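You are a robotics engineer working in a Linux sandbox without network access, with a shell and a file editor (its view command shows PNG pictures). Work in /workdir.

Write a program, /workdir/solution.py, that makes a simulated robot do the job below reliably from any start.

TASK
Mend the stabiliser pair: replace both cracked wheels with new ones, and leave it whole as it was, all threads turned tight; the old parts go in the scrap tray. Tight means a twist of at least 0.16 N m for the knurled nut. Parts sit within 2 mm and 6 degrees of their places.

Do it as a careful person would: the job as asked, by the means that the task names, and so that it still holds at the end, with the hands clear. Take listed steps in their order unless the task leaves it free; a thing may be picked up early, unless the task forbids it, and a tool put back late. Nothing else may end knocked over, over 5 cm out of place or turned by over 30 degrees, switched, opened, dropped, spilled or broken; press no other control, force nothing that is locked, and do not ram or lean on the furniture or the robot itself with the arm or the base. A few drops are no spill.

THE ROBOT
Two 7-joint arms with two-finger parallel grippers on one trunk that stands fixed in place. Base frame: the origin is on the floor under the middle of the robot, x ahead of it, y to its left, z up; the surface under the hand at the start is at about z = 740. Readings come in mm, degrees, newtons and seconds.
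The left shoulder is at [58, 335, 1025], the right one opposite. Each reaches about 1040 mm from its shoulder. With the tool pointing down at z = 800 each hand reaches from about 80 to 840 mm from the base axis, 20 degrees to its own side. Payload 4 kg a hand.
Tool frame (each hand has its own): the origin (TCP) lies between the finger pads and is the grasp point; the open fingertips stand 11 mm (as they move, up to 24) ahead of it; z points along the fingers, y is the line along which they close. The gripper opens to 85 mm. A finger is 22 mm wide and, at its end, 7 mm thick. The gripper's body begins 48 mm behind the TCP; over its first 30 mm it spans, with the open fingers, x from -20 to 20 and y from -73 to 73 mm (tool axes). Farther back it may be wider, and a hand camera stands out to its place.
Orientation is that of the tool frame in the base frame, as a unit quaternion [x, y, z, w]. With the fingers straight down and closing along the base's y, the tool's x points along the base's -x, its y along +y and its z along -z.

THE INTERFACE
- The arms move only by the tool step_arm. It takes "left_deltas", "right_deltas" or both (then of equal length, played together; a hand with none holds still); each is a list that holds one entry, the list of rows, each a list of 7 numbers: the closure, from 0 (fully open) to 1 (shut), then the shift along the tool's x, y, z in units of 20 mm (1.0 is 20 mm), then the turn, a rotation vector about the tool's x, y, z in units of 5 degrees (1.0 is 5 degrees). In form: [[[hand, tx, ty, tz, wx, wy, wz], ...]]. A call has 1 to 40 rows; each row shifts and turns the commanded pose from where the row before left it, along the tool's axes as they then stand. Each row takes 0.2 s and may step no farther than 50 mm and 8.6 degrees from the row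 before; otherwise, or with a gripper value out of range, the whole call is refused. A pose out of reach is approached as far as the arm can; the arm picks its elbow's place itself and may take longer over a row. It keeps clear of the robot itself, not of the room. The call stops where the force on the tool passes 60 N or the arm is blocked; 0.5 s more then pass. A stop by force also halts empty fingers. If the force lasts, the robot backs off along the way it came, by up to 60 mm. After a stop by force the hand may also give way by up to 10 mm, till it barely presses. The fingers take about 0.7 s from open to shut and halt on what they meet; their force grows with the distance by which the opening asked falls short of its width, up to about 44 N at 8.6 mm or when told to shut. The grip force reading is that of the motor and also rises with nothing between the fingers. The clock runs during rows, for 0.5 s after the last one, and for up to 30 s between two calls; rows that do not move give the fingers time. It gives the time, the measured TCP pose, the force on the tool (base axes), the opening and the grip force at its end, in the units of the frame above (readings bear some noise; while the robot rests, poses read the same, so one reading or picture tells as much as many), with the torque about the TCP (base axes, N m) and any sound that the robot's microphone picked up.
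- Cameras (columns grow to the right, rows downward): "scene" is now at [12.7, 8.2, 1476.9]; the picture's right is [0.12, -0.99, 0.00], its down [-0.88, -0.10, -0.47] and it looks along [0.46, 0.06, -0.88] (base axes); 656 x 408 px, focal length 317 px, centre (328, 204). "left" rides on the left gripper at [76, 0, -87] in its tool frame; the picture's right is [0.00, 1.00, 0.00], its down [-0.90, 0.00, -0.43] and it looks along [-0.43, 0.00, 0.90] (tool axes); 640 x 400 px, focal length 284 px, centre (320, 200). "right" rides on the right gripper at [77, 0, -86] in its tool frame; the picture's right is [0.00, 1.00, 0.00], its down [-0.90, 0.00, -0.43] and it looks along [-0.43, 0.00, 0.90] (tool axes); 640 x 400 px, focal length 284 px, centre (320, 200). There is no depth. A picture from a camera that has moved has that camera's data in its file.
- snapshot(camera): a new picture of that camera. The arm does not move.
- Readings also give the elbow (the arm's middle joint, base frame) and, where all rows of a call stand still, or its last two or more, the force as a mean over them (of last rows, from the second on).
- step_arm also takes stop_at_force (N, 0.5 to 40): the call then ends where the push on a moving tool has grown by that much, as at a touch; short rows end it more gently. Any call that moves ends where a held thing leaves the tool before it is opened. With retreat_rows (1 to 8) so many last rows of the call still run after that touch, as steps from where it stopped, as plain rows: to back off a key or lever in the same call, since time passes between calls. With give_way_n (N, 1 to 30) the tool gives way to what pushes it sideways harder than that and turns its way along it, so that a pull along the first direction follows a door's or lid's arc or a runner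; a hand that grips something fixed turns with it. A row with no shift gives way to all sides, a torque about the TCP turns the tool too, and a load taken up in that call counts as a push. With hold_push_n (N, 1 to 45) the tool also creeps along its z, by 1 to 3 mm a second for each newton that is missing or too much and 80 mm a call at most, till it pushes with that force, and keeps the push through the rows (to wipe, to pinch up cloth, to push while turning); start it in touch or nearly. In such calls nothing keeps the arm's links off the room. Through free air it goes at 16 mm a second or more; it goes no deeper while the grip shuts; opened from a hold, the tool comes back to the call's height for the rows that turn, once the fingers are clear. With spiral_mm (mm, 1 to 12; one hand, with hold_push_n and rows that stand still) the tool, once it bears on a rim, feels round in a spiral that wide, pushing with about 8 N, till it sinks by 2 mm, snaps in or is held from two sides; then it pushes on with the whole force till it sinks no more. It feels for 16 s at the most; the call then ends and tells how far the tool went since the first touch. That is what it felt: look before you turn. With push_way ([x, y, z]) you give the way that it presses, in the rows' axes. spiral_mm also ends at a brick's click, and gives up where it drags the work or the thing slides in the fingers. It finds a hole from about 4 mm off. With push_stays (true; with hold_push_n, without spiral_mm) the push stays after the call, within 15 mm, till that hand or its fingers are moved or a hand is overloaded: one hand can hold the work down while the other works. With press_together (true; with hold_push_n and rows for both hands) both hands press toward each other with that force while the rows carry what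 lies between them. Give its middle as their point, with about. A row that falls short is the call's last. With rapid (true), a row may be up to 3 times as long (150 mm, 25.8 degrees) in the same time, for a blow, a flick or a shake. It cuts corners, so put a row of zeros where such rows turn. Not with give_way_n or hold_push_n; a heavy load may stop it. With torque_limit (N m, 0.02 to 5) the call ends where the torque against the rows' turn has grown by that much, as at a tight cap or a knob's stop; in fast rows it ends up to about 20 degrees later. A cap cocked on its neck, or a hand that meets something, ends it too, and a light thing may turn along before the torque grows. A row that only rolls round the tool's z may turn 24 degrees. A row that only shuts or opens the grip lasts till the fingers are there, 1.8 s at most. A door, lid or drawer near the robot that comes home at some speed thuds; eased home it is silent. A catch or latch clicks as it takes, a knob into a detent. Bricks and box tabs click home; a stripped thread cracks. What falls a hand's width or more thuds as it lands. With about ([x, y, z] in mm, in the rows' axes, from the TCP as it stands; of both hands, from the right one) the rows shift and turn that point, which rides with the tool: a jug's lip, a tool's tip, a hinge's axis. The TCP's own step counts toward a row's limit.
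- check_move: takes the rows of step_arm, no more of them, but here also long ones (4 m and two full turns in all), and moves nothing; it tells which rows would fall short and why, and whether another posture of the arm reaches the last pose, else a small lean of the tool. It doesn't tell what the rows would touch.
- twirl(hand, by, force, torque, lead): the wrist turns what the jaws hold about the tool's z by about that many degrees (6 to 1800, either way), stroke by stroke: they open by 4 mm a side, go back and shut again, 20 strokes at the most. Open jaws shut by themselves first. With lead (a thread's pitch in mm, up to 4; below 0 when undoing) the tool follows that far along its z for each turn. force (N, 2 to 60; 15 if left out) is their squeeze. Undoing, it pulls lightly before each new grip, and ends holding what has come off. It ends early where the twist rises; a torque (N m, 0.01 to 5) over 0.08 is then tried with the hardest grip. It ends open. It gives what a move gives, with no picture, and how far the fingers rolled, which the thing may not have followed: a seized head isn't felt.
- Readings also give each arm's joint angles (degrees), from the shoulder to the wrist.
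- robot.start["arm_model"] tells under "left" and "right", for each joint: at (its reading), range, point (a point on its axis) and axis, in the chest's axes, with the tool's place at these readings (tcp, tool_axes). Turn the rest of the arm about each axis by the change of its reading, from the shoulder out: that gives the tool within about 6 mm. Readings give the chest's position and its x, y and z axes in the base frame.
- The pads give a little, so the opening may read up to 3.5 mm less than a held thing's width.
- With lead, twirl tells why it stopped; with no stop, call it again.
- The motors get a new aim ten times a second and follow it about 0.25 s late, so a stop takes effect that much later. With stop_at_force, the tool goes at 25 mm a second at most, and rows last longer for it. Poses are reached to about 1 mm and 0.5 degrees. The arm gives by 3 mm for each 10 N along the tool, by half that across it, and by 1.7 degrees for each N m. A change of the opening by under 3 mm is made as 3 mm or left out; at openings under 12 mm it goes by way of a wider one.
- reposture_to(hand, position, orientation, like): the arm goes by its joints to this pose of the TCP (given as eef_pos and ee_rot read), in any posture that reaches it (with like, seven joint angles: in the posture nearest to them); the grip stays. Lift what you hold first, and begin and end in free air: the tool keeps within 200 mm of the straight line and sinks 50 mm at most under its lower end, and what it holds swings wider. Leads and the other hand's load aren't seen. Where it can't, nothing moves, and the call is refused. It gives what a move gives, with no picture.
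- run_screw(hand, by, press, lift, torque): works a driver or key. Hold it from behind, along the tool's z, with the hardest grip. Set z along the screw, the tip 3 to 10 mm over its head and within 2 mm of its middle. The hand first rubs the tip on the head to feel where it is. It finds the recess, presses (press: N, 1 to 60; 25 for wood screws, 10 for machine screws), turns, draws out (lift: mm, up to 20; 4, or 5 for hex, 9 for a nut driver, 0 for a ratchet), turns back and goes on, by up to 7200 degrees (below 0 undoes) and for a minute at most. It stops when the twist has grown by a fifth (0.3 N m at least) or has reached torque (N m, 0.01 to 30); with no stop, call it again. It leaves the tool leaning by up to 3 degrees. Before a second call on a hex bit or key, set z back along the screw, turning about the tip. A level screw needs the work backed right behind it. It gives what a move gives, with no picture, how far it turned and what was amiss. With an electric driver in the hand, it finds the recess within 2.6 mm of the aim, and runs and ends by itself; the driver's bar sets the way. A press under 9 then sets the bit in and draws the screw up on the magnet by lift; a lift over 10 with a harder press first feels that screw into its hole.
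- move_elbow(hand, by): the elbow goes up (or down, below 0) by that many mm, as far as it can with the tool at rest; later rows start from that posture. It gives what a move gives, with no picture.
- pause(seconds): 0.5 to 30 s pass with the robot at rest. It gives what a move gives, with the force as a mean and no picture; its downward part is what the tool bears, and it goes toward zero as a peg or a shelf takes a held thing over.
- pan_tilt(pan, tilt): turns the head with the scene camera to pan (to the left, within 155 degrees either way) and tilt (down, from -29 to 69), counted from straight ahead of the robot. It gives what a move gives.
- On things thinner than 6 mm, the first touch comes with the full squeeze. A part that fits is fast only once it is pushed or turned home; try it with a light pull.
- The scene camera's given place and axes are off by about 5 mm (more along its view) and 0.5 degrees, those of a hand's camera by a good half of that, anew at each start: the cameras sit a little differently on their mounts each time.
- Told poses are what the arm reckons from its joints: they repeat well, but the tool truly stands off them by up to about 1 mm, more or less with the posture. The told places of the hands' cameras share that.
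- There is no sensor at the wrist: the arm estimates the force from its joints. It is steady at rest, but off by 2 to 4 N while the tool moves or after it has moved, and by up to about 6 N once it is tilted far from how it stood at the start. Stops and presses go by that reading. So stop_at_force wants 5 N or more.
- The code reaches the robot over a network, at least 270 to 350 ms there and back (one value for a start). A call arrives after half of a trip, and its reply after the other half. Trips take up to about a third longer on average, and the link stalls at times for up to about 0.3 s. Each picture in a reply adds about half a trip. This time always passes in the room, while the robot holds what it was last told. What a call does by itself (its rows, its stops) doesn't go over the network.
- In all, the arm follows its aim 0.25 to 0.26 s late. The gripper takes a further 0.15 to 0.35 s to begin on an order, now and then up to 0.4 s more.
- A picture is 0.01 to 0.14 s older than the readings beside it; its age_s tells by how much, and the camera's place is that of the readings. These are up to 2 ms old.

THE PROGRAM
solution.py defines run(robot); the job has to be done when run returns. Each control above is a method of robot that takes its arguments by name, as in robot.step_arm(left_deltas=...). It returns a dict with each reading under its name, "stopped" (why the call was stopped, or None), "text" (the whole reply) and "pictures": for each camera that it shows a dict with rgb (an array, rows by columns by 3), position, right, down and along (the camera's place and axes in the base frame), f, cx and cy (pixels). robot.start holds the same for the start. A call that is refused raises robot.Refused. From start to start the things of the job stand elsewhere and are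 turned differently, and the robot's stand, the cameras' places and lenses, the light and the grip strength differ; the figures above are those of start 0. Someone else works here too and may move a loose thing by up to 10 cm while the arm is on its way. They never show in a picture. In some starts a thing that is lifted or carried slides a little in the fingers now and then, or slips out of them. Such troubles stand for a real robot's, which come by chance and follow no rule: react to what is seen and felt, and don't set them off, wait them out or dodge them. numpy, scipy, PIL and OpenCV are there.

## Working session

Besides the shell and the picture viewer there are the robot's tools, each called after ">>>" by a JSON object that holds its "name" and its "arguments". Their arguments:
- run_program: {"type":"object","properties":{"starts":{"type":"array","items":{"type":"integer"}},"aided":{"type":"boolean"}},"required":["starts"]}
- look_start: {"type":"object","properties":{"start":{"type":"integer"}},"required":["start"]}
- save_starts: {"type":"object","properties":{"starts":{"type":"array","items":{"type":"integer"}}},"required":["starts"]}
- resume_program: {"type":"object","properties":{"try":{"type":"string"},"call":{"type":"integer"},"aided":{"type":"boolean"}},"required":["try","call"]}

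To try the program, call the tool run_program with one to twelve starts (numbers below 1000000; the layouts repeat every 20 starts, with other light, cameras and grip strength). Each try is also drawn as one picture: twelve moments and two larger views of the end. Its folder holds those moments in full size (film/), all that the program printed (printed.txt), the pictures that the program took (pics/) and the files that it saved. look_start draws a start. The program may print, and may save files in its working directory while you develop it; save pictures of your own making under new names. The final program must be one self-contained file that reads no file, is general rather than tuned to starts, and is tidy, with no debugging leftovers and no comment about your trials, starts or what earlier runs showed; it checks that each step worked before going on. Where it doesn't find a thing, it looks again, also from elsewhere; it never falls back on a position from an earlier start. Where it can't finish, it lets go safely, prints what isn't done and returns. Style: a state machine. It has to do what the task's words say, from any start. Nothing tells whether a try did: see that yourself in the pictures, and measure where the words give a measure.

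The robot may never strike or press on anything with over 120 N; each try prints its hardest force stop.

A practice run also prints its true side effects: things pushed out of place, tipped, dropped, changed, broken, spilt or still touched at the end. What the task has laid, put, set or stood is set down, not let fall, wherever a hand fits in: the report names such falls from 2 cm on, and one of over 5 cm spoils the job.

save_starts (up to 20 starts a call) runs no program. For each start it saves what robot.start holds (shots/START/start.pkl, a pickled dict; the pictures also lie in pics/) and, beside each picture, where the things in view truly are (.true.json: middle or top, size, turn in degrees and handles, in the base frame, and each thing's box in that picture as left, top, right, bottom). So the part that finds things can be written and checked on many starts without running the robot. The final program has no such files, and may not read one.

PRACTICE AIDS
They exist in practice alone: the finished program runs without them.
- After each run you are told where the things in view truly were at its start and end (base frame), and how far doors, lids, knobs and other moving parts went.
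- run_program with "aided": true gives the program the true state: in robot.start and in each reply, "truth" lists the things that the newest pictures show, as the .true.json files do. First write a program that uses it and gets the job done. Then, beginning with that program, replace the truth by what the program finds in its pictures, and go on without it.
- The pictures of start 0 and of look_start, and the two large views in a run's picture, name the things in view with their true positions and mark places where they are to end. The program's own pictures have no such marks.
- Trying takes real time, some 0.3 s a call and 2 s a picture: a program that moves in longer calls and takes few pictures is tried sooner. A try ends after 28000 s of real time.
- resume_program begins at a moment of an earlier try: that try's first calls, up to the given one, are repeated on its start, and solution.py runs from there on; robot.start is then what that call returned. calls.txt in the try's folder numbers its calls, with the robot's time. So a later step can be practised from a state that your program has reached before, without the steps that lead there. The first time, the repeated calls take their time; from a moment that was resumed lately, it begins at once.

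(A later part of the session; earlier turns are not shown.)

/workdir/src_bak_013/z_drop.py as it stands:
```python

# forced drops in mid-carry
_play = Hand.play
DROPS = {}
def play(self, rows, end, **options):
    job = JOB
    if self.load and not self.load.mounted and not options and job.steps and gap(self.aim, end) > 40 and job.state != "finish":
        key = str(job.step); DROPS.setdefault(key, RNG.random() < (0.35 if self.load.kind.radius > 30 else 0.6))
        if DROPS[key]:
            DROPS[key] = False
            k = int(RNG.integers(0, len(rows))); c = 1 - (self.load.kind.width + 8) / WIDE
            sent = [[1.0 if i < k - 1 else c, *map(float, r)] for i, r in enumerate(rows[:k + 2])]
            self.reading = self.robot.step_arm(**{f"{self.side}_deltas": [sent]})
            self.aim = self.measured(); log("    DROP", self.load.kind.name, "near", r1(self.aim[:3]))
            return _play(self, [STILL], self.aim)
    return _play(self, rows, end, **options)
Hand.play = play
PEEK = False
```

```bash
cd /workdir && sed -n 212,282p src/e_job.py && cat src/d_bench.py
```

```text
        sightings = [(self.first_view, k, pixel) for k, pixel in enumerate(self.first_view.project(caps))]
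        for hand in (self.left, self.right):
            self.use(hand)
            caps = self.calibrate_hand(caps)
        self.scene_fix = fit_mount(sightings, caps, (0.1, 0.1), (5, 0.5))[0]
        for axle, cap in zip(bench.axles, caps):
            axle.place = cap
        for part in bench.parts:
            if part.mounted:
                part.pose, part.sure = bench.seat(part.axle, part.kind), True
        return State.LOCATE

    def calibrate_hand(self, caps):
        hand, bench = self.hand, self.bench
        hand.open(WIDE)
        middle, views, sightings, levels = caps.mean(0), [], [], []
        for place, rise, twist in ((middle, 120, 290), (middle, 60, 215), (middle, 120, 140),
                                   (middle, 60, 65), (caps[1], 50, 110), (caps[0], 50, 110)):
            self.go(hand.aim_at(hand.within_reach(place + UP * rise), twist + 7 * self.mishaps))
            views.append(hand.look())
        hand.wood = wood_colour(views, bench.bare_points)
        for view, (k, cap) in product(views, enumerate(caps)):
            for spot in islice(spots([view], CAP, cap, 40), 1):
                pose, quality = fit([view], CAP.contours, Pose.upright(spot - CAP.middle), (5, 4, 0, 0))
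                if quality > 0.6 and view.sees(pose.place(CAP_SHAPE)).all():
                    sightings.append((view, k, view.project(pose.place(CAP.middle))))
        if len(sightings) < 7:
            raise Mishap(f"the {hand.side} camera does not see the caps well")
        _, caps, _ = fit_mount(sightings, caps, (30, 10), (4, 0.4))
        for axle, cap in zip(bench.axles, caps):
            axle.reckoned[hand.side] = cap
            if hand.reaches(cap + UP * 50):
                axle.cap_touch[hand.side] = self.touch_cap(axle)
                levels.append(axle.cap_touch[hand.side] - finger_tips(0) - STACK_TOP)
        if not levels or np.ptp(levels) > 2 or abs(levels[0] - bench.table) > 12:
            raise Mishap(f"the {hand.side} hand does not feel the caps where they show")
        bench.table = np.mean(levels)
        caps[:, 2] = bench.table + CAP.seat + CAP.middle[2]
        hand.fix, caps, miss = fit_mount(sightings, caps, (30, 0.2), (4, 0.4))
        if miss > 2.5:
            raise Mishap(f"the views of the {hand.side} camera disagree")
        for axle, cap in zip(bench.axles, caps):
            axle.reckoned[hand.side] = cap
        return caps

    def locate(self):
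        """Find the leaflet, the tray and, roughly, the new wheels."""
        bench = self.bench
        bench.leaflet = self.seek("leaflet", lambda view: find_leaflet(view, bench.frame))
        self.locate_tray()
        missing = [part for part in bench.parts if not part.pose]
        for view in self.scene_views():
            for place in spots([view], NEW_WHEEL, bench.frame.origin + NEW_WHEEL.middle, 700):
                start = Pose.upright(place - NEW_WHEEL.middle)
                pose, quality = fit([view], NEW_WHEEL.contours[:1], start, (5, 0, 0, 0), (3, 2))
                if quality > 0.65 and not bench.explains(place, missing[0]):
                    missing.pop(0).pose = pose
                    if not missing:
                        return State.CHOOSE
        raise Mishap("the new wheels are not in view")

    # -- states: taking a part

    def choose(self):
        """Set about the next step."""
        if not self.steps:
            return State.INSPECT
        part = self.part
        if not part.sure:
            return State.SEARCH
        if self.step.goal is State.SCRAP:


# ---------------------------------------------------------------- what is where

@dataclass(eq=False)
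class Axle:
    name: str
    place: np.ndarray
    reckoned: dict            # its place as each arm reckons it
    cap_touch: dict           # the height of each TCP when shut fingers touch its fitted cap


@dataclass(eq=False)
class Part:
    kind: Kind
    axle: Axle
    pose: Pose
    mounted: bool             # on its axle, fast or not
    sure: bool                # False while it may be elsewhere than at its pose

    def __str__(self):
        return f"{self.kind.name} of the {self.axle.name} axle"


class Bench:
    """The table and the things on it, as they were last seen."""

    def __init__(self, right, left):
        self.table = TABLE_GUESS
        self.axles = [Axle(name, place, {}, {}) for name, place in (("right", right), ("left", left))]
        self.parts = [Part(kind, axle, self.seat(axle, kind), True, True)
                      for axle in self.axles for kind in (CAP, NUT, COLLAR, OLD_WHEEL)]
        self.parts += [Part(NEW_WHEEL, axle, None, False, False) for axle in self.axles]
        self.tray = self.leaflet = None
        self.unfit = []       # places that turned out not to be bare table

    @property
    def frame(self):
        right, left = (axle.place for axle in self.axles)
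        return Pose.upright(at_height((right + left) / 2, self.table), heading(left - right) - 90)

    @property
    def bare_points(self):
        """Points of which most lie on the bare table."""
        return self.frame.place(lattice(range(-170, -70, 10), range(-450, 451, 10), (0,)))

    def part(self, kind, axle):
        return next(part for part in self.parts if part.kind is kind and part.axle is axle)

    def others(self, part):
        return [other for other in self.parts if other is not part and other.pose]

    def seat(self, axle, kind, side=None):
        return Pose.upright(at_height(axle.reckoned.get(side, axle.place), self.table + kind.seat))

    def perch(self, part, side):
        """Where a part rests on its axle before it is screwed down or pushed home."""
        pose = self.seat(part.axle, part.kind, side)
        height = self.table + {NUT: THREAD_START, CAP: CAP.seat + 1}.get(part.kind, part.kind.seat)
        pose.origin[2] = min(height, part.pose.origin[2]) if part.mounted else height
        return pose

    def slot(self, wheel):
        """The place in the tray for an old wheel."""
        return self.tray.place([67 if wheel.axle is self.axles[0] else -67, 0, TRAY_FLOOR])

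    def solids(self, points, without):
        """For each thing: how far the points lie beside it, and the height of its top."""
        for part in self.others(without):
            away = np.linalg.norm(points[:, :2] - part.pose.origin[:2], axis=1)
            for radius, top in part.kind.bulk:
                yield away - radius, part.pose.origin[2] + top
        for axle in self.axles:
            yield np.linalg.norm(points[:, :2] - axle.place[:2], axis=1) - 5, self.table + AXLE_TOP
        for place in self.unfit:
            yield np.linalg.norm(points[:, :2] - place[:2], axis=1) - 10, self.table
        local = self.frame.local(points)
        for middle, half, top in FRAME_BOXES:
            yield outside_box(local, middle, half), self.table + top
        yield outside_box(self.leaflet.local(points), 0, LEAFLET_HALF + 15), self.table + LEAFLET_TOP
        beside = outside_box(self.tray.local(points), 0, TRAY_HALF - 2)
        yield beside, self.table + TRAY_FLOOR
        yield np.abs(beside) - 2, self.table + TRAY_RIM

    def crowding(self, points, without):
        """A measure of how near some points come to the things."""
        gaps = [np.maximum(beside, points[:, 2] - top).min() for beside, top in self.solids(points, without)]
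        gaps = np.append(gaps, points[:, 2].min() - self.table)
        return np.sum(np.maximum(10 - gaps, 0) ** 2 + 80 * np.maximum(-gaps, 0))

    def explains(self, middle, sought):
        """Whether what is seen at a place is another part of about that size."""
        return any(abs(part.kind.radius - sought.kind.radius) < 10
                   and np.linalg.norm(part.pose.place(part.kind.middle) - middle) < 0.9 * part.kind.radius + 4
                   for part in self.others(sought))

    def in_tray(self, part):
        room = TRAY_HALF - part.kind.radius + 8
        return outside_box(self.tray.local(part.pose.origin), 0, room) < 0 and abs(part.pose.tilt - 90) > 84

    def free_spots(self, part):
        """Places on the table that are clear of the known things, the nearest to the part's axle first."""
        places = self.frame.place(lattice((-135, -122, -60, 0, 60, 120), range(-480, 481, 10), (0,)))
        clear = np.min([beside for beside, _ in self.solids(places, part)], 0) > room_for(part.kind) + 10
        return sorted(places[clear], key=lambda place: gap(place, part.axle.place))

    def ground(self, part, place, radius):
        """The height of the highest other thing within a radius of a place."""
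        return max([self.table] + [top for beside, top in self.solids(place[None], part) if beside < radius])

    def could_be(self, part, middle):
        """Whether a part's middle may be at a place: not up in the air, in a wheel or in another part."""
        ceiling = self.ground(part, middle, part.kind.radius) + part.kind.radius + 5
        wheels = [other.pose.origin for other in self.others(part) if other.kind.bulk is WHEEL_BULK]
        buried = any(middle[2] < each[2] + 19 and gap(middle, each) < OLD_WHEEL.radius + 4 for each in wheels)
        return middle[2] < ceiling and not buried and not self.explains(middle, part)

    def sightings(self, part, views, around):
        """The poses in which some views may show a part near a place, the likeliest first."""
        kind, found = part.kind, []
        centre, possible = at_height(around, self.table) + kind.middle, partial(self.could_be, part)
        for place in islice(spots(views, kind, centre, 150, range(0, 104, 8), possible), 8):
            pose, quality = resting_pose(views, kind, place)
            if 0.5 < quality < 0.85:
                again = resting_pose(views, kind, pose.place(kind.middle))
                pose, quality = max((pose, quality), again, key=lambda each: each[1])
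            sunk = pose.place(kind.hull)[:, 2].min() < self.table - 6
            if quality > least_quality(kind) and not sunk and possible(pose.place(kind.middle)):
                found.append((quality, pose))
                if quality > 0.85:
                    break
        for _, pose in sorted(found, key=lambda each: -each[0]):
            yield self.levelled(part, pose, views)

    def levelled(self, part, pose, views):
        """A pose made exact where the part rests squarely on a face or on its side."""
        kind, tilt = part.kind, 90 * round(pose.tilt / 90)
        most_tilt, most_drop = (4, 6) if kind.bulk is WHEEL_BULK else (12, 2.5)
        if abs(pose.tilt - tilt) > most_tilt:
            return pose
        middle = pose.place(kind.middle)
        axes = turn_about("z", heading(pose.axis)) @ turn_about("y", tilt)
        pose = Pose(middle - axes @ kind.middle, axes)
        drop = pose.place(kind.hull)[:, 2].min() - self.ground(part, middle, 0)
        if abs(drop) < most_drop:
            pose.origin[2] -= drop
        return fit(views, kind.contours, pose, (3, 0, 0, 10), (3, 2))[0]


def room_for(kind):
    """The radius that a part and the fingers round it take up."""
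    return max(kind.radius + 4, kind.width / 2 + 18)


def least_quality(kind):
    return {OLD_WHEEL: 0.45, NEW_WHEEL: 0.5, CAP: 0.76}.get(kind, 0.62)


def seen_at(views, kind, pose, slack=1.0):
    """A part's pose if some views show it about where it should be, else None."""
    contours, least = kind.contours[:3 if kind is OLD_WHEEL else 1], 0.55 if kind is CAP else 0.35
    seen, quality = fit(views, contours, pose, (slack, 0, 0, 0), (2 + slack, 2, 2))
    return seen if quality > least and gap(seen.origin, pose.origin) < 2.5 + 1.5 * slack else None


def find_axles(view):
    """The places of the two axles, right one first, from their blue caps. None if not in view."""
    caps = list(islice(spots([view], CAP, np.array([480, 0, TABLE_GUESS + CAP.seat]) + CAP.middle, 330), 30))
    pairs = [(a, b) for a in caps for b in caps
             if b[1] - a[1] > 0.8 * AXLE_SPACING and abs(gap(a, b) - AXLE_SPACING) < 12]
    for pair in pairs:
        wheels = [Pose.upright(at_height(cap, TABLE_GUESS + OLD_WHEEL.seat)) for cap in pair]
        if all(fit([view], OLD_WHEEL.contours[:2], wheel, (2, 0, 0, 0), (2, 2))[1] > 0.3 for wheel in wheels):
            return pair
    return None


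def fit_mount(sightings, caps, slack, mount_slack):
    """Fit a camera's mount, and the places of the caps, to the pixels at which they were seen.

    A sighting is a view, the number of a cap and a pixel. `slack` is how far a cap may be off, level
    and in height. Returns the mount's correction, the places, and the worst miss in pixels.
    """
    scale = np.concatenate([np.repeat(mount_slack, 3), np.tile(np.array(slack)[[0, 0, 1]], len(caps))])

    def unpack(x):
        return (x * scale)[:6], caps + (x * scale)[6:].reshape(-1, 3)

    def misses(x):
        fix, places = unpack(x)
        for view, _, _ in sightings:
            view.correct(fix)
        return np.concatenate([view.project(places[k]) - pixel for view, k, pixel in sightings])

    x = least_squares(lambda x: np.append(misses(x) / 0.3, x), np.zeros(scale.size), loss="soft_l1").x
    return (*unpack(x), np.abs(misses(x)).max())
```

```bash
cd /workdir && cat src/c_hands.py && cat src/z_drop.py && cat w/ed.py
```

```text
# ---------------------------------------------------------------- the hands

DOWN = np.diag([-1.0, 1.0, -1.0])
WIDE = 85.0
PAD_END = 19.0             # ahead of the TCP, where the pads take a part
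CAMERA = (76, 0, -87)      # in the tool frame
MOST_LEAN = 60.0           # with the camera up; half as much with the camera down
SLIGHT_LEAN = 13.0
EASY_POSTURE = [-20, 15, 0, 95, 0, 70, 50]
STILL = [0.0] * 6
# Ways to grip: the bend between the fingers and the part's axis, a shift along that axis, and a cost,
# which is high where a part that is held so cannot be put down any more upright than it lay.
AXIAL_GRIPS = ((0, 0, 0), (12, 2.5, 0), (-12, 2.5, 0), (24, 4.5, 40), (-24, 4.5, 40))
WHEEL_GRIPS = (*AXIAL_GRIPS, (180, -23, 0))
SMALL_GRIPS = (*AXIAL_GRIPS, (45, 0, 0), (70, 0, 0), (90, 0, 0), (135, 0, 0), (150, -5, 0),
               (180, -1, 400), (-90, 0, 400))


class Mishap(Exception):
    """A step went wrong, and another attempt may mend it."""


class Failure(Exception):
    """The job cannot be finished."""


def tool_pose(aim):
    """An aim is the TCP's x, y and z, a yaw, and a lean about the two yawed level axes."""
    return Pose(np.array(aim[:3], float), turn_about("z", aim[3]) @ from_rotvec([*aim[4:], 0]) @ DOWN)


def lean_for(direction):
    """The lean at which a direction that is given in the tool's axes points up."""
    direction = DOWN @ direction
    hinge = np.cross(direction, UP)
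    size = max(np.linalg.norm(hinge), 1e-9)
    return hinge[:2] / size * np.degrees(np.arctan2(size, direction[2]))


def raised(aim, by):
    return aim + [0, 0, by, 0, 0, 0]


def righted(aim):
    """An aim with no more lean than suits a long move."""
    return aim * [1, 1, 1, 1, 0, 0] if np.linalg.norm(aim[4:]) > SLIGHT_LEAN else aim


def hand_hull(opening):
    """Points on the fingers, the gripper's body, its camera and the wrist, in the tool frame."""
    tip, inner = finger_tips(opening), opening / 2
    half = np.vstack([lattice((-11, 0, 11), (inner, inner + 7), (tip,)),
                      lattice((-13, 0, 13), (inner + 17,), (tip - 20,)),
                      lattice((-20, 0, 20), (inner + 20, inner + 34), (-30,)),
                      lattice((-20, 0, 20), (0, 25, 50, 73), (-48,)),
                      lattice((75, 100), (0, 15, 30), (-70,))])
    wrist = rings(*[(45, z) for z in range(-310, -60, 40)])[::5]
    return np.vstack([half, half * [1, -1, 1], wrist])


class Hand:
    """One arm: what it was last told, what it last read, and what it holds."""

    def __init__(self, robot, side):
        self.robot, self.side = robot, side
        self.sign = 1 if side == "left" else -1
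        self.shoulder = np.array([60.0, 330.0 * self.sign, 1025.0])
        self.reading = robot.start
        self.fix, self.wood = np.zeros(6), None       # its camera's mount, and the table's colour in it
        self.asked = WIDE
        self.load = self.grasp = None
        self.aim = self.measured()
        self.home = self.aim_at(np.array([440.0, 470.0 * self.sign, 1010.0]), 130)

    def read(self, name):
        return np.array(self.reading[f"{self.side}_{name}"], float)

    @property
    def tool(self):
        return Pose(self.read("eef_pos"), Rotation.from_quat(self.read("ee_rot")).as_matrix())

    @property
    def opening(self):
        return float(self.read("grip_width"))

    @property
    def carried(self):
        """The pose of the load."""
        return self.tool.times(self.grasp)

    @property
    def hang(self):
        """How far the load or the fingertips reach below the TCP, as the tool stands or when upright."""
        points = self.grasp.place(self.load.kind.hull) if self.load else UP[None] * finger_tips(0)
        return max(points[:, 2].max(), self.tool.origin[2] - self.tool.place(points)[:, 2].min())

    @property
    def bend(self):
        """The angle between the fingers and the load's axis, counted toward the camera."""
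        return float(np.degrees(np.arctan2(self.grasp.axis[0], -self.grasp.axis[2])))

    def yaw_at(self, place, twist=110):
        """The yaw at a place for a twist of the wrist, which may go from 20 to 340."""
        return heading(place[:2] - self.shoulder[:2]) + self.sign * twist

    def aim_at(self, place, twist=110):
        return np.array([*place, self.yaw_at(place, twist), 0, 0], float)

    def aim_of(self, tool, twist=180):
        """The aim for a pose of the tool, with the wrist within half a turn of a twist."""
        lean = lean_for(tool.axes[2])
        yaw = heading((tool.axes @ DOWN @ from_rotvec([*lean, 0]).T)[:, 0])
        yaw += 360 * round((self.yaw_at(tool.origin, twist) - yaw) / 360)
        return np.array([*tool.origin, yaw, *lean])

    def measured(self):
        return self.aim_of(self.tool, 177 - self.read("joint angles")[6])

    def aims_to_grip(self, part):
        """Aims from above at which the pads close across a part, each with a cost."""
        grips = WHEEL_GRIPS if part.kind.bulk is WHEEL_BULK else SMALL_GRIPS
        for (bend, rise, cost), offset in product(grips, (0,) if part.mounted else (0, 6, -6)):
            contact = part.pose.place(UP * (part.kind.grip - PAD_END + rise))
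            for spin in range(0, 360, 10):
                axes = part.pose.axes @ turn_about("z", spin) @ turn_about("y", bend) @ DOWN
                if axes[2, 2] < -0.84:
                    aim = self.aim_of(Pose(contact - axes @ [offset, 0, PAD_END], axes))
                    if abs(aim[3] - self.yaw_at(aim, 180)) < 150:
                        yield aim, cost + 8 * abs(offset)

    def aim_for_load(self, place, twist=110):
        """The aim that rests the load on a place: so that it ends upright, or else on a side or face."""
        bend = self.bend
        tilt = 0 if -28 < bend < 95 else 90 * np.ceil((bend - MOST_LEAN - 5) / 90)
        aim = np.array([0, 0, 0, self.yaw_at(place, twist), 0, min(bend - tilt, MOST_LEAN)])
        load, kind = tool_pose(aim).times(self.grasp), self.load.kind
        aim[:3] = place - at_height(load.place(kind.middle), load.place(kind.hull)[:, 2].min())
        return aim

    def overreach(self, aim):
        """By how much an aim asks too much of the elbow or the wrist, or brings them too near the trunk."""
        tool = tool_pose(aim)
        wrist = tool.place([0, 0, -310])
        way = wrist - self.shoulder
        span = np.linalg.norm(way)
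        droop = np.degrees(np.arccos(np.clip((span ** 2 + 314 ** 2 - 420 ** 2) / (2 * span * 314), -1, 1)))
        forearm = from_rotvec(turn_about("z", heading(way))[:, 1] * droop) @ way / span
        kink = np.degrees(np.arccos(np.clip(forearm @ tool.axis, -1, 1)))
        return max(256 - span, span - 718, kink - 108, 15 - kink, 200 - wrist[0], 0)

    def reaches(self, place):
        return self.overreach(self.aim_at(place)) < 10

    def within_reach(self, place):
        """The place nearest to a given one from which the hand can look down with ease."""
        away = at_height(place - self.shoulder, 0)
        span = np.linalg.norm(away)
        return place + away * (np.clip(span, 230, 660) / span - 1)

    @property
    def contorted(self):
        return abs(self.read("joint angles")[2]) > 70

    def go_home(self):
        """From high up, go home by the joints, so that the elbow ends in its best place."""
        home = tool_pose(self.home)
        with suppress(self.robot.Refused):
            self.reading = self.robot.reposture_to(
                hand=self.side, position=home.origin.tolist(),
                orientation=Rotation.from_matrix(home.axes).as_quat().tolist(), like=EASY_POSTURE)
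            self.aim = self.measured()

    def look(self):
        blockers = [self.tool.place(piece) for piece in hand_blockers(self.opening)]
        if self.load:
            blockers.append(self.carried.place(self.load.kind.hull))
        return View(self.robot.snapshot(camera=self.side)["pictures"][self.side], self.fix, blockers)

    def play(self, rows, end, **options):
        """Run rows that lead to the aim `end`. True if a stop that was asked for cut them short."""
        start, closure = self.aim, 1 - self.asked / WIDE
        rows = [[float(value) for value in (closure, *row)] for row in rows]
        self.reading = self.robot.step_arm(**{f"{self.side}_deltas": [rows]}, **options)
        stop = self.reading["stopped"] or ""
        self.aim = end
        if "row's line" in stop:
            way = end[:3] - start[:3]
            self.aim = start + (end - start) * ((self.tool.origin - start[:3]) @ way) / (way @ way + 1e-9)
        elif stop or "hold_push_n" in options or "out of reach" in self.reading["text"]:
            self.aim = self.measured()
        if self.load and ("left the tool" in stop or self.opening < self.load.kind.width - 6):
            self.load.pose, self.load.sure = self.carried, False
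            name, self.load = self.load.kind.name, None
            raise Mishap(f"the {name} slipped out of the fingers")
        if not options and (np.abs(self.aim - end).max() > 8 or stop and "left the tool" not in stop):
            raise Mishap(f"the {self.side} arm did not get where it was sent")
        return bool(stop)

    def move(self, aim, step=40.0, **options):
        """Go straight to an aim, at most `step` mm a row."""
        change = aim - self.aim
        turn = abs(change[3]) + np.linalg.norm(change[4:])
        count = int(np.ceil(max(np.linalg.norm(change[:3]) / step, turn / 8.2) - 1e-3))
        aims = np.linspace(self.aim, aim, count + 1)
        for first in range(0, count, 40):
            leg = aims[first:first + 41]
            poses = [tool_pose(each) for each in leg]
            rows = [[*a.local(b.origin) / 20, *to_rotvec(a.axes.T @ b.axes) / 5]
                    for a, b in zip(poses, poses[1:])]
            if self.play(rows, leg[-1], **options):
                return True
        return False

    def rise(self, by, step=40.0, **options):
        return self.move(raised(self.aim, by), step, **options)

    def feel_down(self, depth, force=7.0):
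        """Sink gently. True if something was met on the way."""
        return self.rise(-depth, 3.0, stop_at_force=force)

    def roll(self, degrees, rise=0.0, **options):
        return self.move(self.aim + [0, 0, rise, degrees, 0, 0], **options)

    def settle(self):
        """Take out what the tool truly stands off its aim, without pushing it onto what it bears on."""
        goal = self.aim
        for _ in range(3):
            miss = self.measured() - goal
            if self.read("wrist_force")[2] > 4:
                miss[2] = min(miss[2], 0)
            if np.linalg.norm(miss[:3]) < 0.8 and np.abs(miss[3:]).max() < 0.4:
                return
            self.aim = goal + miss * (0.6 if np.linalg.norm(miss[:3]) < 2 else 1)
            self.move(goal)

    def travel(self, aim, height):
        """Go to an aim by way of a height at which nothing is in the way."""
        if gap(self.aim, aim) > 4 or np.abs(self.aim - aim)[3:].max() > 4:
            if self.aim[2] < height - 1:
                self.rise(height - self.aim[2])
            above = raised(aim, max(height - aim[2], 0))
            for each in (righted(self.aim), righted(above), above):
                self.move(each)
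        self.move(aim)

    def open(self, opening):
        self.load = None
        if opening != self.asked:
            self.asked = opening
            self.play([STILL], self.aim)

    def shut(self):
        self.open(0.0)

    def take(self, part):
        """Shut the fingers on a part, which they centre between them."""
        self.shut()
        if abs(self.opening - part.kind.width) > 3:
            part.sure = False
            raise Mishap(f"the fingers missed the {part.kind.name}")
        tool = self.tool
        middle = tool.local(part.pose.place(UP * part.kind.height / 2)) * [1, 0, 1]
        axis = tool.axes.T @ part.pose.axis * [1, 0, 1]
        axis /= np.linalg.norm(axis)
        across = np.array([0.0, 1.0, 0.0])
        self.load = part
        self.grasp = Pose(middle - axis * part.kind.height / 2,
                          np.column_stack([np.cross(across, axis), across, axis]))

# forced drops in mid-carry, one axle only
_play = Hand.play
DROPS = {}
def play(self, rows, end, **options):
    job = JOB
    if self.load and not self.load.mounted and not options and job.steps and gap(self.aim, end) > 30 and job.state != "finish" and job.state != "park" or (
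            self.load and job.state == "park" and job.step.goal is State.PARK and not options and gap(self.aim, end) > 30):
        key = str(job.step)
        DROPS.setdefault(key, int(RNG.random() < 0.5) if self.load.kind.radius > 30 or job.step.goal is State.PARK else 2)
        if DROPS[key]:
            DROPS[key] -= 1; job.mishaps = 0
            k = int(RNG.integers(0, len(rows))); c = 1 - (self.load.kind.width + 8) / WIDE
            sent = [[1.0 if i < k - 1 else c, *map(float, r)] for i, r in enumerate(rows[:k + 2])]
            self.reading = self.robot.step_arm(**{f"{self.side}_deltas": [sent]})
            self.aim = self.measured(); log("    DROP", self.load.kind.name, "near", r1(self.aim[:3]))
            return _play(self, [STILL], self.aim)
    return _play(self, rows, end, **options)
Hand.play = play
PEEK = False
_survey = Job.survey
def survey(self):
    r = _survey(self); axle = self.bench.axles[int(RNG.integers(2))]
    self.steps = [s for s in self.steps if s.part.axle is axle]; self.inspections = 9
    return r
Job.survey = survey
Job.inspect = lambda self: State.FINISH
def sub(path, old, new):
    path='/workdir/src/'+path; s=open(path).read(); assert s.count(old)==1,(path,old[:60],s.count(old)); open(path,'w').write(s.replace(old,new))
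def between(path,a,b,new):
    path='/workdir/src/'+path; s=open(path).read(); i=s.index(a); j=s.index(b,i); open(path,'w').write(s[:i]+new+s[j:])
A,B,C,D,E,Z='a_parts.py','b_vision.py','c_hands.py','d_bench.py','e_job.py','z_dev.py'
```

```bash
cd /workdir && cat src/b_vision.py
```

```text
# ---------------------------------------------------------------- seeing

class View:
    """A picture and its camera; `fix` is a shift and a turn that correct the camera's mount."""

    def __init__(self, picture, fix=(0, 0, 0, 0, 0, 0), blockers=()):
        self.rgb = picture["rgb"]
        self.focal = picture["f"]
        self.centre = np.array([picture["cx"], picture["cy"]]) - 0.5
        self.told_place = np.array(picture["position"], float)
        self.told_axes = from_rotvec(to_rotvec(
            np.column_stack([picture["right"], picture["down"], picture["along"]])))
        self.blockers = blockers
        self.correct(fix)

    def correct(self, fix):
        self.place = self.told_place + self.told_axes @ np.asarray(fix[:3], float)
        self.axes = self.told_axes @ from_rotvec(np.asarray(fix[3:], float))

    def project(self, points):
        q = (np.asarray(points, float) - self.place) @ self.axes
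        return q[..., :2] / np.maximum(q[..., 2:], 1.0) * self.focal + self.centre

    @cached_property
    def clear(self):
        """1 where the picture shows the room, 0 at its border and on the hand itself."""
        mask = np.zeros(self.rgb.shape[:2], np.float32)
        mask[3:-3, 3:-3] = 1
        for points in self.blockers:
            cv2.fillConvexPoly(mask, cv2.convexHull(self.project(points).astype(np.int32)), 0)
        return mask

    @cached_property
    def tints(self):
        """Colour measures: logarithmic ones hardly change with the light, linear ones place edges truly."""
        smooth = np.moveaxis(cv2.GaussianBlur(self.rgb.astype(np.float32), (0, 0), 0.7), 2, 0)
        r, g, b = np.log(smooth + 8)
        tints = {"blue": b - r, "brass": g - b, "red": r - g, "grey": 2 * (b - r) - 0.5 * g,
                 "dark": -np.max([r, g, b], 0), "pale": b, "any": g}
        r, g, b = smooth
        return tints | {"navy": (0.6 * b - r) / 40, "gold": (r + g - 2.4 * b) / 80,
                        "slate": (4.5 * b - r - 4 * g) / 150, "rim": (r - g) / 60}

    @staticmethod
    def sample(image, pixels):
        pixels = np.atleast_3d(pixels).astype(np.float32)
        return cv2.remap(image, pixels[..., 0], pixels[..., 1], cv2.INTER_LINEAR)

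    def facing(self, pose):
        """The cosine of the angle between a thing's axis and the way to the camera."""
        way = self.place - pose.origin
        return pose.axis @ way / np.linalg.norm(way)

    def sees(self, points):
        return self.sample(self.clear, self.project(points).reshape(1, -1, 2))[0] > 0.99

    def plan(self, tint, grid):
        """A tint at a grid of points, and which of these points are in view."""
        pixels = self.project(grid)
        return self.sample(self.tints[tint], pixels), self.sample(self.clear, pixels) > 0.99

    def usual(self, tint, grid):
        values, seen = self.plan(tint, grid)
        return np.median(values[seen]) if seen.any() else 0.0


def level_grid(centre, span, step):
    offsets = np.arange(-span, span + step / 2, step)
    dx, dy = np.meshgrid(offsets, offsets, indexing="ij")
    return np.stack([dx, dy, np.zeros_like(dx)], -1) + centre


def patch_score(view, kind, grid):
    """How far a patch of the part's size and colour stands out at each point of a grid."""
    image, seen = view.plan(kind.colour, grid)

    def mean(size, least):
        disc = cv2.getStructuringElement(cv2.MORPH_ELLIPSE, (size, size)).astype(np.float32)
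        disc /= disc.sum()
        share = cv2.filter2D(seen.astype(np.float32), -1, disc)
        total = cv2.filter2D(image * seen, -1, disc)
        return np.where(share > least, total / np.maximum(share, least), np.nan)

    outside = mean(5, 0.5)
    around = np.array([np.roll(outside, (round(11 * np.cos(a)), round(11 * np.sin(a))), (0, 1))
                       for a in np.radians(np.arange(0, 360, 45))])
    enough = np.isfinite(around).sum(0) >= 5
    rival = np.sort(np.nan_to_num(around, nan=-99), 0)[-3]
    return np.nan_to_num(np.where(enough, mean(11, 0.7) - rival, 0))


def ring_score(view, kind, grid):
    """How far each point of a grid is ringed by edges out to the part's radius."""
    image, seen = view.plan(kind.colour, grid)
    seen = cv2.erode(seen.astype(np.uint8), np.ones((5, 5), np.uint8))
    slope = cv2.Sobel(image, cv2.CV_32F, 0, 1) + 1j * cv2.Sobel(image, cv2.CV_32F, 1, 0)
    way = seen * slope ** 2 / (np.abs(slope) ** 2 + 0.1)
    offset = level_grid(np.zeros(3), 62, 2.0) @ np.array([1, 1j, 0])
    band = (np.abs(offset) > 0.68 * kind.radius) & (np.abs(offset) < 1.05 * kind.radius)
    ring = band * np.exp(2j * np.angle(offset)) / band.sum()
    return sum(cv2.filter2D(part(way).astype(np.float32), -1, part(ring).astype(np.float32))
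               for part in (np.real, np.imag))


def spots(views, kind, centre, span, rises=(0,), possible=lambda place: True):
    """Places on some levels over `centre` where most views suggest a part's middle, the best first."""
    if kind is OLD_WHEEL:
        scorer, step, floor = ring_score, 2.0, 0.12
    else:
        scorer, step = patch_score, kind.contours[0].points[:, 0].max() / 6
        floor = 0.4 if kind is NEW_WHEEL else 0.18
    peaks, places = [], []
    for rise in rises:
        grid = level_grid(centre + UP * rise, span + kind.radius, step)
        scores = np.sort([scorer(view, kind, grid) for view in views], 0).astype(np.float32)
        score = scores[(len(views) - 1) // 2]
        top = (score >= cv2.dilate(score, np.ones((11, 11), np.uint8))) & (score > floor)
        peaks += zip(score[top], grid[top])
    for _, place in sorted(peaks, key=lambda peak: -peak[0])[:600]:
        if all(gap(place, other) > kind.radius for other in places) and possible(place):
            places.append(place)
            yield place


def outline(view, pose, points, count=64):
    """Evenly spread points of a convex shape's outline, and their outward normals in the picture."""
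    pixels = view.project(pose.place(points))
    hull = cv2.convexHull(pixels.astype(np.float32), returnPoints=False).ravel()
    hull = np.append(hull, hull[0])
    sides = np.diff(pixels[hull], axis=0)
    lengths = np.linalg.norm(sides, axis=1) + 1e-9
    starts = np.cumsum(lengths) - lengths
    run = np.arange(count) * lengths.sum() / count
    k = np.searchsorted(starts, run, side="right") - 1
    share = ((run - starts[k]) / lengths[k])[:, None]
    normals = sides[k, ::-1] * [1, -1] / lengths[k, None]
    normals *= np.sign(np.sum((pixels[hull[k]] - pixels.mean(0)) * normals, 1))[:, None]
    return points[hull[k]] * (1 - share) + points[hull[k + 1]] * share, normals


def trace(view, contour, pose, reach):
    """Seek the picture's edge along each normal of an outline, up to `reach` pixels off."""
    points, normals = outline(view, pose, contour.points)
    seen = view.sees(pose.place(points))
    pixels = view.project(pose.place(points))
    steps = np.arange(-reach - 1, reach + 1.01, 0.5)
    profile = view.sample(view.tints[contour.tint], pixels[:, None] + normals[:, None] * steps[:, None])
    fall = (profile[:, :-4] + profile[:, 1:-3] - profile[:, 3:-1] - profile[:, 4:]) / 2
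    if contour.tint == "any":
        fall = np.abs(fall)
    k = np.clip(fall.argmax(1), 1, fall.shape[1] - 2)
    before, best, after = (fall[np.arange(k.size), k + d] for d in (-1, 0, 1))
    nudge = np.clip(0.5 * (before - after) / np.minimum(before - 2 * best + after, -1e-6), -1, 1)
    edges = pixels + normals * (steps[k + 2] + 0.5 * nudge)[:, None]
    weights = np.clip(best / 0.12 - 0.3, 0, 1)
    return view, points[seen], normals[seen], edges[seen], weights[seen]


def showing(views, contours, pose):
    return [(view, contour) for view in views for contour in contours
            if not contour.face or contour.face * view.facing(pose) > 0.45]


def fit(views, contours, start, slack, reaches=(7, 4, 2, 2)):
    """Fit a pose to the edges in some views.

    `slack` is how far it may be off: level, in height, in tilt and in yaw.
    Returns the pose and the share of its outlines that lies on edges.
    """
    scale = np.array(slack, float)[[0, 0, 1, 2, 2, 3]]
    pivot = UP * contours[0].points[:, 2].mean()

    def posed(x):
        axes = from_rotvec(x[3:] * scale[3:]) @ start.axes
        return Pose(start.place(pivot) + x[:3] * scale[:3] - axes @ pivot, axes)

    def misses(x):
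        pose = posed(x)
        return np.concatenate([np.sum((view.project(pose.place(points)) - edges) * normals, 1)
                               for view, points, normals, edges, _ in traces])

    x = np.zeros(6)
    for reach in reaches:
        pose = posed(x)
        traces = [trace(view, contour, pose, reach) for view, contour in showing(views, contours, pose)]
        weights = np.concatenate([t[4] for t in traces])
        if weights.size < 20:
            return start, 0.0
        x = least_squares(lambda x: np.append(misses(x) * weights, x), x,
                          loss="cauchy", f_scale=0.3 + reach / 6, max_nfev=15).x
    pose = posed(x)
    near = max(1.1, 0.6 * views[0].focal / np.linalg.norm(views[0].place - pose.origin))
    return pose, float(np.mean((np.abs(misses(x)) < near) * weights))


def resting_pose(views, kind, middle):
    """Of the poses in which a part may rest near a place, the one that explains most edges."""
    best, evidence = None, -np.inf
    for tilt in kind.tilts:
        for bearing in range(0, 360, 60) if tilt % 180 else (0,):
            axes = turn_about("z", bearing) @ turn_about("y", tilt)
            pose, quality = fit(views, kind.contours, Pose(middle - axes @ kind.middle, axes),
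                                (4, 5, 15, 15), (8, 4, 2, 2))
            support = (quality - 0.5) * len(showing(views, kind.contours, pose))
            if support > evidence:
                best, evidence = (pose, quality), support
    pose, quality = best
    if kind in (NUT, COLLAR) and pose.tilt > 90:
        pose = pose.inverted(kind.height)
    return Pose.along(pose.origin, pose.axis), quality


def wood_colour(views, points):
    """The tints that some views show at points of which most lie on the bare table."""
    seen = [view for view in views if view.sees(points).mean() > 0.1] or views
    return {tint: np.median([view.usual(tint, points[None]) for view in seen])
            for tint in ("red", "brass", "grey", "any")}


def wood_map(view, grid, wood):
    """Where a grid shows bare table."""
    bare = view.plan("any", grid)[1]
    for tint, margin in (("red", 0.07), ("brass", 0.085), ("any", 0.75)):
        bare &= np.abs(cv2.medianBlur(view.plan(tint, grid)[0], 3) - wood[tint]) < margin
    return bare


def is_bare(view, place, radius, wood):
    """Whether a view shows nothing but table round a place."""
    offsets = level_grid(np.zeros(3), radius, 3.0)
    seen = view.plan("any", offsets + place)[1] & (np.linalg.norm(offsets, axis=-1) < radius)
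    return wood_map(view, offsets + place, wood)[seen].sum() >= 0.85 * seen.sum()


def find_tray(view, centre, wood):
    """The tray's pose: a grey oblong with table all round it. None if there is none."""
    step = 5.0
    grid = level_grid(centre + UP * TRAY_RIM, 750, step)
    image, seen = view.plan("grey", grid)
    grey = np.clip((image - wood["grey"]) / 0.3, 0, 1) * seen
    bare = wood_map(view, grid, wood)
    like_tray, like_table = grey - bare / 2, np.maximum(bare, seen - grey)
    offsets = level_grid(np.zeros(3), 210, step)

    def mean(values, mask):
        return cv2.filter2D(values.astype(np.float32), -1, (mask / mask.sum()).astype(np.float32),
                            borderType=cv2.BORDER_CONSTANT)

    best, start = 1.62, None
    for yaw in range(-90, 90, 4):
        beyond = outside_box(offsets @ turn_about("z", yaw), 0, TRAY_HALF)
        score = mean(like_tray, beyond < 0) + mean(like_table, (beyond > 5) & (beyond < 30))
        if score.max() > best:
            best = score.max()
            start = Pose.upright(at_height(grid[score == best][0], centre[2]), yaw)
    if start is None:
        return None
    pose, quality = fit([view], TRAY_CONTOURS, start, (10, 0, 0, 4), (4, 3, 2))
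    return pose if quality > 0.3 else None


def find_leaflet(view, frame):
    """The pose of the leaflet behind the frame, whose face is paler than what borders it. None if unseen."""
    def border(margin):
        depth, half = LEAFLET_HALF + margin
        sides = [np.linspace([-depth, side, 0], [0, side, LEAFLET_TOP], 15) for side in (-half, half)]
        return np.vstack([*sides, np.linspace(sides[0][0], sides[1][0], 30)])

    places = level_grid(frame.place([340, 0, 0]), 240, 8.0).reshape(-1, 1, 3)
    best, pose = 0.12, None
    for yaw in range(-28, 29, 4):
        axes = frame.axes @ turn_about("z", yaw)
        (inner, _), (outer, seen) = (view.plan("pale", places + border(each) @ axes.T) for each in (-8, 8))
        score = np.mean(np.clip(inner - outer, -0.3, 0.3) * seen, 1)
        if score.max() > best:
            best, pose = score.max(), Pose(places[score.argmax(), 0], axes)
    return pose


def finger_tips(opening):
    """How far the fingertips stand ahead of the TCP at an opening."""
    return np.sqrt(57.5 ** 2 - (opening / 2 - 5.5) ** 2) - 33.1


def hand_blockers(opening):
    """Convex pieces, in the tool frame, that cover the hand in its own camera's picture."""
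    tip, inner = finger_tips(opening), opening / 2 - 0.5
    pad = lattice((-13, 13), (inner, inner + 9), (tip + 1, tip - 40))
    links = np.vstack([lattice((-15, 15), (inner + 2, inner + 17), (tip - 18, tip - 40)),
                       lattice((-21, 21), (inner + 2, inner + 34), (-30,)),
                       lattice((-21, 21), (10, inner + 40), (-60,))])
    palm = lattice((-30, 25), (-60, 60), (-44, -70))
    return [palm] + [piece * [1, side, 1] for piece in (pad, links) for side in (1, -1)]
```

```bash
cd /workdir && cat src/z_dev.py && grep -n -i -E "DROP|PRINT|state|search|grip" runs/026_start89/log.txt | tail -60 | cut -c1-220
```

```text
# ================================================================ practice only
import builtins, pickle, time, traceback, zlib
_log = open("log.txt", "w")
def log(*a): builtins.print(*a, file=_log, flush=True)
def print(*a): log("PRINT", *a)
def r1(v): return [round(float(x), 1) for x in v]
class Spy:
    def __init__(s, robot): s.r = robot; s.start = robot.start; s.Refused = robot.Refused; s.n = 0; s.t = 0; s.truth = []
    def __getattr__(s, name):
        def call(**k):
            rep = getattr(s.r, name)(**k); s.n += 1; s.t = rep.get("time_s", s.t); s.rep = rep
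            extra = [x[:200] for x in rep["text"].split("\n") if not x.startswith(("left_", "right_", "chest", "head", "time_s", "truth", "stopped in", "stops so", "picture", "left joints", "right joints"))]
            if name == "step_arm":
                d = "left" if "left_deltas" in k else "right"; rows = np.array(k[d + "_deltas"][0])
                opts = {a: b for a, b in k.items() if not a.endswith("deltas")}
                log(f" {s.n} t{s.t:.0f} {d[0]} n{len(rows)} c{rows[0,0]:.2f} d{r1(rows[:,1:4].sum(0)*20)} w{rows[:,6].sum()*5:.0f}", opts or "", "p", rep[d + "_eef_pos"], "F", rep[d + "_wrist_force"], "T", rep[d + "_torque"][2], "o", rep[d + "_grip_width"], "q", [round(x) for x in rep[d + "_joint angles"]], (rep["stopped"] or "").split("): ")[-1][:32], extra or "")
            else:
                log(f" {s.n} t{s.t:.0f} {name}", k if name != "check_move" else rep["text"][:200])
            if "truth" in rep and name == "snapshot":
                t = rep["truth"]; s.truth = t["things"] if isinstance(t, dict) else t
            return rep
        return call
_look = Hand.look
def look(self):
    v = _look(self); spy = self.robot
    with open("views.pkl", "ab") as f: pickle.dump((spy.n, self.side, self.fix, self.tool.origin, self.tool.axes, self.opening, spy.truth), f)
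    return v
Hand.look = look
NAMES = {"new wheel": "new red wheel"}
def truth_of(kind, mid):
    t = [t for t in JOB.robot.truth if t["name"] == NAMES.get(kind.name, kind.name) and "centre" in t]
    return min(t, key=lambda t: np.linalg.norm(t["centre"] - mid)) if t else None
def versus(kind, pose):
    mid = pose.place(UP * kind.height / 2); t = truth_of(kind, mid)
    return f"at {r1(mid)} tilt {pose.tilt:.0f}" + (f" TRUE off {r1(t['centre'] - mid)} tilt {t['tilt']}" if t else "")
_fit, _last = fit, [0]
def fit(*a):
    r = _fit(*a); _last[0] = r; return r
_seen_at = seen_at
def seen_at(views, kind, pose, slack=1.0):
    r = _seen_at(views, kind, pose, slack); p, q = _last[0]
    log("    SEEN", JOB.state, kind.name, bool(r), "q", round(q, 2), "shift", r1((p.origin - pose.origin)[:2]), versus(kind, p)); return r
_resting = resting_pose
def resting_pose(views, kind, middle):
    p, q = _resting(views, kind, middle)
    log("    rest", kind.name, "spot", r1(middle), "q", round(q, 2), versus(kind, p)); return p, q
_is_bare = is_bare
def is_bare(view, place, radius, wood):
    r = _is_bare(view, place, radius, wood)
    if not r: log("    NOTBARE", r1(place))
    return r
_find_tray = find_tray
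def find_tray(*a):
    r = _find_tray(*a); log("    TRAY", r and (r1(r.origin), round(heading(r.axes[:, 0])), round(_last[0][1], 2))); return r
_find_leaflet = find_leaflet
def find_leaflet(*a):
    r = _find_leaflet(*a); log("    LEAFLET", r and (r1(r.origin), round(heading(r.axes[:, 0])))); return r
_fit_mount = fit_mount
def fit_mount(*a):
    r = _fit_mount(*a); log("    mount", len(a[0]), np.round(r[0], 2), np.round(r[1], 2).tolist(), round(r[2], 2)); return r
def _wrap(name):
    f = getattr(Job, name)
    def g(self):
        self.state = name
        log("==", name.upper(), self.steps[0] if self.steps else "", "t", self.robot.t)
        r = f(self)
        if name == "search": log("    FOUND", self.part.kind.name, "mounted" if self.part.mounted else "", versus(self.part.kind, self.part.pose))
        return r
    setattr(Job, name, g)
for _s in State:
    if _s is not State.DONE: _wrap(_s.name.lower())
def peek(hand, tag):
    hand.look(); c = hand.carried; mid = c.place(UP * hand.load.kind.height / 2); t = truth_of(hand.load.kind, mid)
    if t: log("    HELD", tag, hand.load.kind.name, "off(tool)", r1((t["centre"] - mid) @ hand.tool.axes), "tilt", t["tilt"], "believed", round(c.tilt), "z", t["centre"][2])
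PEEK = True
_feel = Hand.feel_down
def feel_down(self, *a):
    if self.load and PEEK and JOB.robot.truth: peek(self, "pre")
    r = _feel(self, *a)
    if self.load and JOB.state == "slide_on": log("    SLID", self.load.kind.name, r, round(self.carried.origin[2] - JOB.bench.perch(self.load, self.side).origin[2], 1))
    return r
Hand.feel_down = feel_down
_tt = Job.twist_taken
def twist_taken(self):
    r = _tt(self); log("    TWIST", round(r, 2), "nut z", round(self.part.pose.origin[2] - self.bench.table, 1)); return r
Job.twist_taken = twist_taken
def run(robot):
    global JOB, RNG
    RNG = np.random.default_rng(zlib.crc32(robot.start["pictures"]["scene"]["rgb"].tobytes()))
    JOB = job = Job(Spy(robot))
    try:
        job.run()
    except Exception:
        log(traceback.format_exc()); builtins.print(traceback.format_exc()[-300:])
    builtins.print("end t", job.robot.t, "calls", job.robot.n, "left", len(job.steps))
388:== GRIP fit the axle collar of the left axle t 626.7
394:    SEEN grip axle collar False q 0.22 shift [-0.3, 0.7] at [570.6, 103.5, 796.5] tilt 0 TRUE off [0.4, -0.5, 2.5] tilt 0
395:PRINT Grip: the axle collar of the left axle is no longer there.
398:== SEARCH fit the axle collar of the left axle t 650.5
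408:    SEEN search axle collar False q 0.03 shift [0.6, -1.3] at [595.9, 83.3, 819.7] tilt 0 TRUE off [-24.9, 19.7, -20.7] tilt 0
423:== GRIP fit the axle collar of the left axle t 668.4
429:    SEEN grip axle collar True q 0.72 shift [0.2, 0.2] at [570.9, 103.3, 796.8] tilt 0 TRUE off [0.1, -0.3, 2.2] tilt 0
438:PRINT Lift: the axle collar of the left axle is held askew and is put down first.
455:== GRIP fit the axle collar of the left axle t 727.4
461:    SEEN grip axle collar True q 0.8 shift [-0.3, 0.6] at [535.8, 199.4, 743.7] tilt 0 TRUE off [0.2, -0.4, 1.3] tilt 0
472:    DROP axle collar near [595.3, 85.6, 891.5]
474:PRINT Slide_on: the axle collar slipped out of the fingers.
478:== SEARCH fit the axle collar of the left axle t 750.8
486:    SEEN search axle collar False q 0.04 shift [1.1, 3.0] at [596.3, 87.6, 819.7] tilt 0 TRUE off [-25.3, 133.4, -74.7] tilt 0
503:    SEEN search axle collar False q 0.07 shift [3.1, -0.3] at [598.3, 84.3, 819.7] tilt 0 TRUE off [-27.3, 136.7, -74.7] tilt 0
516:== GRIP fit the axle collar of the left axle t 795.0
521:    SEEN grip axle collar True q 0.95 shift [0.5, 0.4] at [571.1, 221.1, 743.7] tilt 0 TRUE off [-0.1, -0.1, 1.3] tilt 0
539:== GRIP fit the knurled nut of the left axle t 842.5
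543:    SEEN grip knurled nut True q 0.98 shift [-0.1, -0.3] at [472.9, 78.5, 744.7] tilt 0 TRUE off [0.1, 0.5, 1.3] tilt 0
554:    DROP knurled nut near [521.7, 81.7, 892.6]
556:PRINT Slide_on: the knurled nut slipped out of the fingers.
560:== SEARCH fit the knurled nut of the left axle t 864.5
572:== GRIP fit the knurled nut of the left axle t 876.5
577:    SEEN grip knurled nut True q 1.0 shift [0.2, 0.2] at [526.0, 85.7, 744.7] tilt 0 TRUE off [-1.0, 0.3, 1.3] tilt 0
586:    DROP knurled nut near [557.1, 80.9, 893.9]
588:PRINT Slide_on: the knurled nut slipped out of the fingers.
592:== SEARCH fit the knurled nut of the left axle t 907.7
600:    SEEN search knurled nut False q 0.13 shift [-2.3, -0.9] at [593.0, 83.7, 839.7] tilt 0 TRUE off [-111.0, -6.7, -93.7] tilt 180
606:== GRIP fit the knurled nut of the left axle t 919.4
611:    SEEN grip knurled nut True q 0.81 shift [1.8, -0.9] at [483.6, 76.0, 748.1] tilt 19 TRUE off [-1.6, 1.0, -2.1] tilt 180
619:PRINT Lift: the knurled nut of the left axle is held askew and is put down first.
633:== GRIP fit the knurled nut of the left axle t 957.7
638:    SEEN grip knurled nut True q 0.98 shift [0.3, -0.2] at [472.8, 81.3, 744.7] tilt 0 TRUE off [-0.8, -0.3, 1.3] tilt 180
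656:PRINT Tighten: the fingers missed the knurled nut.
660:== SEARCH fit the knurled nut of the left axle t 994.0
669:    SEEN search knurled nut False q 0.23 shift [-0.0, 3.4] at [595.2, 88.0, 839.7] tilt 0 TRUE off [-0.2, -3.0, -17.7] tilt 180
680:    SEEN search knurled nut False q 0.15 shift [-1.5, 0.1] at [593.8, 84.7, 839.7] tilt 0 TRUE off [1.2, 0.3, -17.7] tilt 180
689:    SEEN search knurled nut False q 0.35 shift [0.4, 0.5] at [595.6, 85.1, 839.7] tilt 0 TRUE off [-0.6, -0.1, -17.7] tilt 180
699:    SEEN search knurled nut False q 0.64 shift [2.5, 5.2] at [597.7, 89.8, 839.7] tilt 0 TRUE off [-2.7, -4.8, -17.7] tilt 180
706:    SEEN search knurled nut False q 0.0 shift [0.0, 0.0] at [595.3, 84.6, 839.7] tilt 0 TRUE off [-0.3, 0.4, -17.7] tilt 180
715:    SEEN search knurled nut False q 0.09 shift [1.2, -1.0] at [595.8, 83.2, 839.7] tilt 0 TRUE off [-0.8, 1.8, -17.7] tilt 180
726:    SEEN search knurled nut False q 0.04 shift [0.1, -0.2] at [595.3, 84.4, 839.7] tilt 0 TRUE off [-0.3, 0.6, -17.7] tilt 180
734:    SEEN search knurled nut False q 0.0 shift [0.0, 0.0] at [595.3, 84.6, 839.7] tilt 0 TRUE off [-0.3, 0.4, -17.7] tilt 180
745:    SEEN search knurled nut False q 0.0 shift [0.0, 0.0] at [594.6, 84.2, 839.7] tilt 0 TRUE off [0.4, 0.8, -17.7] tilt 180
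754:    SEEN search knurled nut False q 0.0 shift [0.0, 0.0] at [595.3, 84.6, 839.7] tilt 0 TRUE off [-0.3, 0.4, -17.7] tilt 180
764:    SEEN search knurled nut False q 0.0 shift [0.0, 0.0] at [595.3, 84.6, 839.7] tilt 0 TRUE off [-0.3, 0.4, -17.7] tilt 180
772:    SEEN search knurled nut False q 0.0 shift [0.0, 0.0] at [594.6, 84.2, 839.7] tilt 0 TRUE off [0.4, 0.8, -17.7] tilt 180
780:    SEEN search knurled nut False q 0.0 shift [0.0, 0.0] at [595.3, 84.6, 839.7] tilt 0 TRUE off [-0.3, 0.4, -17.7] tilt 180
787:    SEEN search knurled nut False q 0.0 shift [0.0, 0.0] at [595.3, 84.6, 839.7] tilt 0 TRUE off [-0.3, 0.4, -17.7] tilt 180
795:    SEEN search knurled nut False q 0.0 shift [0.0, 0.0] at [594.6, 84.2, 839.7] tilt 0 TRUE off [0.4, 0.8, -17.7] tilt 180
803:    SEEN search knurled nut False q 0.0 shift [0.0, 0.0] at [595.3, 84.6, 839.7] tilt 0 TRUE off [-0.3, 0.4, -17.7] tilt 180
810:    SEEN search knurled nut False q 0.0 shift [0.0, 0.0] at [595.3, 84.6, 839.7] tilt 0 TRUE off [-0.3, 0.4, -17.7] tilt 180
818:    SEEN search knurled nut False q 0.0 shift [0.0, 0.0] at [594.6, 84.2, 839.7] tilt 0 TRUE off [0.4, 0.8, -17.7] tilt 180
825:    SEEN search knurled nut False q 0.0 shift [0.0, 0.0] at [594.6, 84.2, 839.7] tilt 0 TRUE off [0.4, 0.8, -17.7] tilt 180
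832:    SEEN search knurled nut False q 0.0 shift [0.0, 0.0] at [594.6, 84.2, 839.7] tilt 0 TRUE off [0.4, 0.8, -17.7] tilt 180
839:    SEEN search knurled nut False q 0.0 shift [0.0, 0.0] at [594.6, 84.2, 839.7] tilt 0 TRUE off [0.4, 0.8, -17.7] tilt 180
846:    SEEN search knurled nut False q 0.0 shift [0.0, 0.0] at [594.6, 84.2, 839.7] tilt 0 TRUE off [0.4, 0.8, -17.7] tilt 180
847:PRINT Search: the knurled nut of the left axle is nowhere in view.
850:PRINT Not done: fit the knurled nut of the left axle.
851:PRINT Not done: fit the end cap of the left axle.
```

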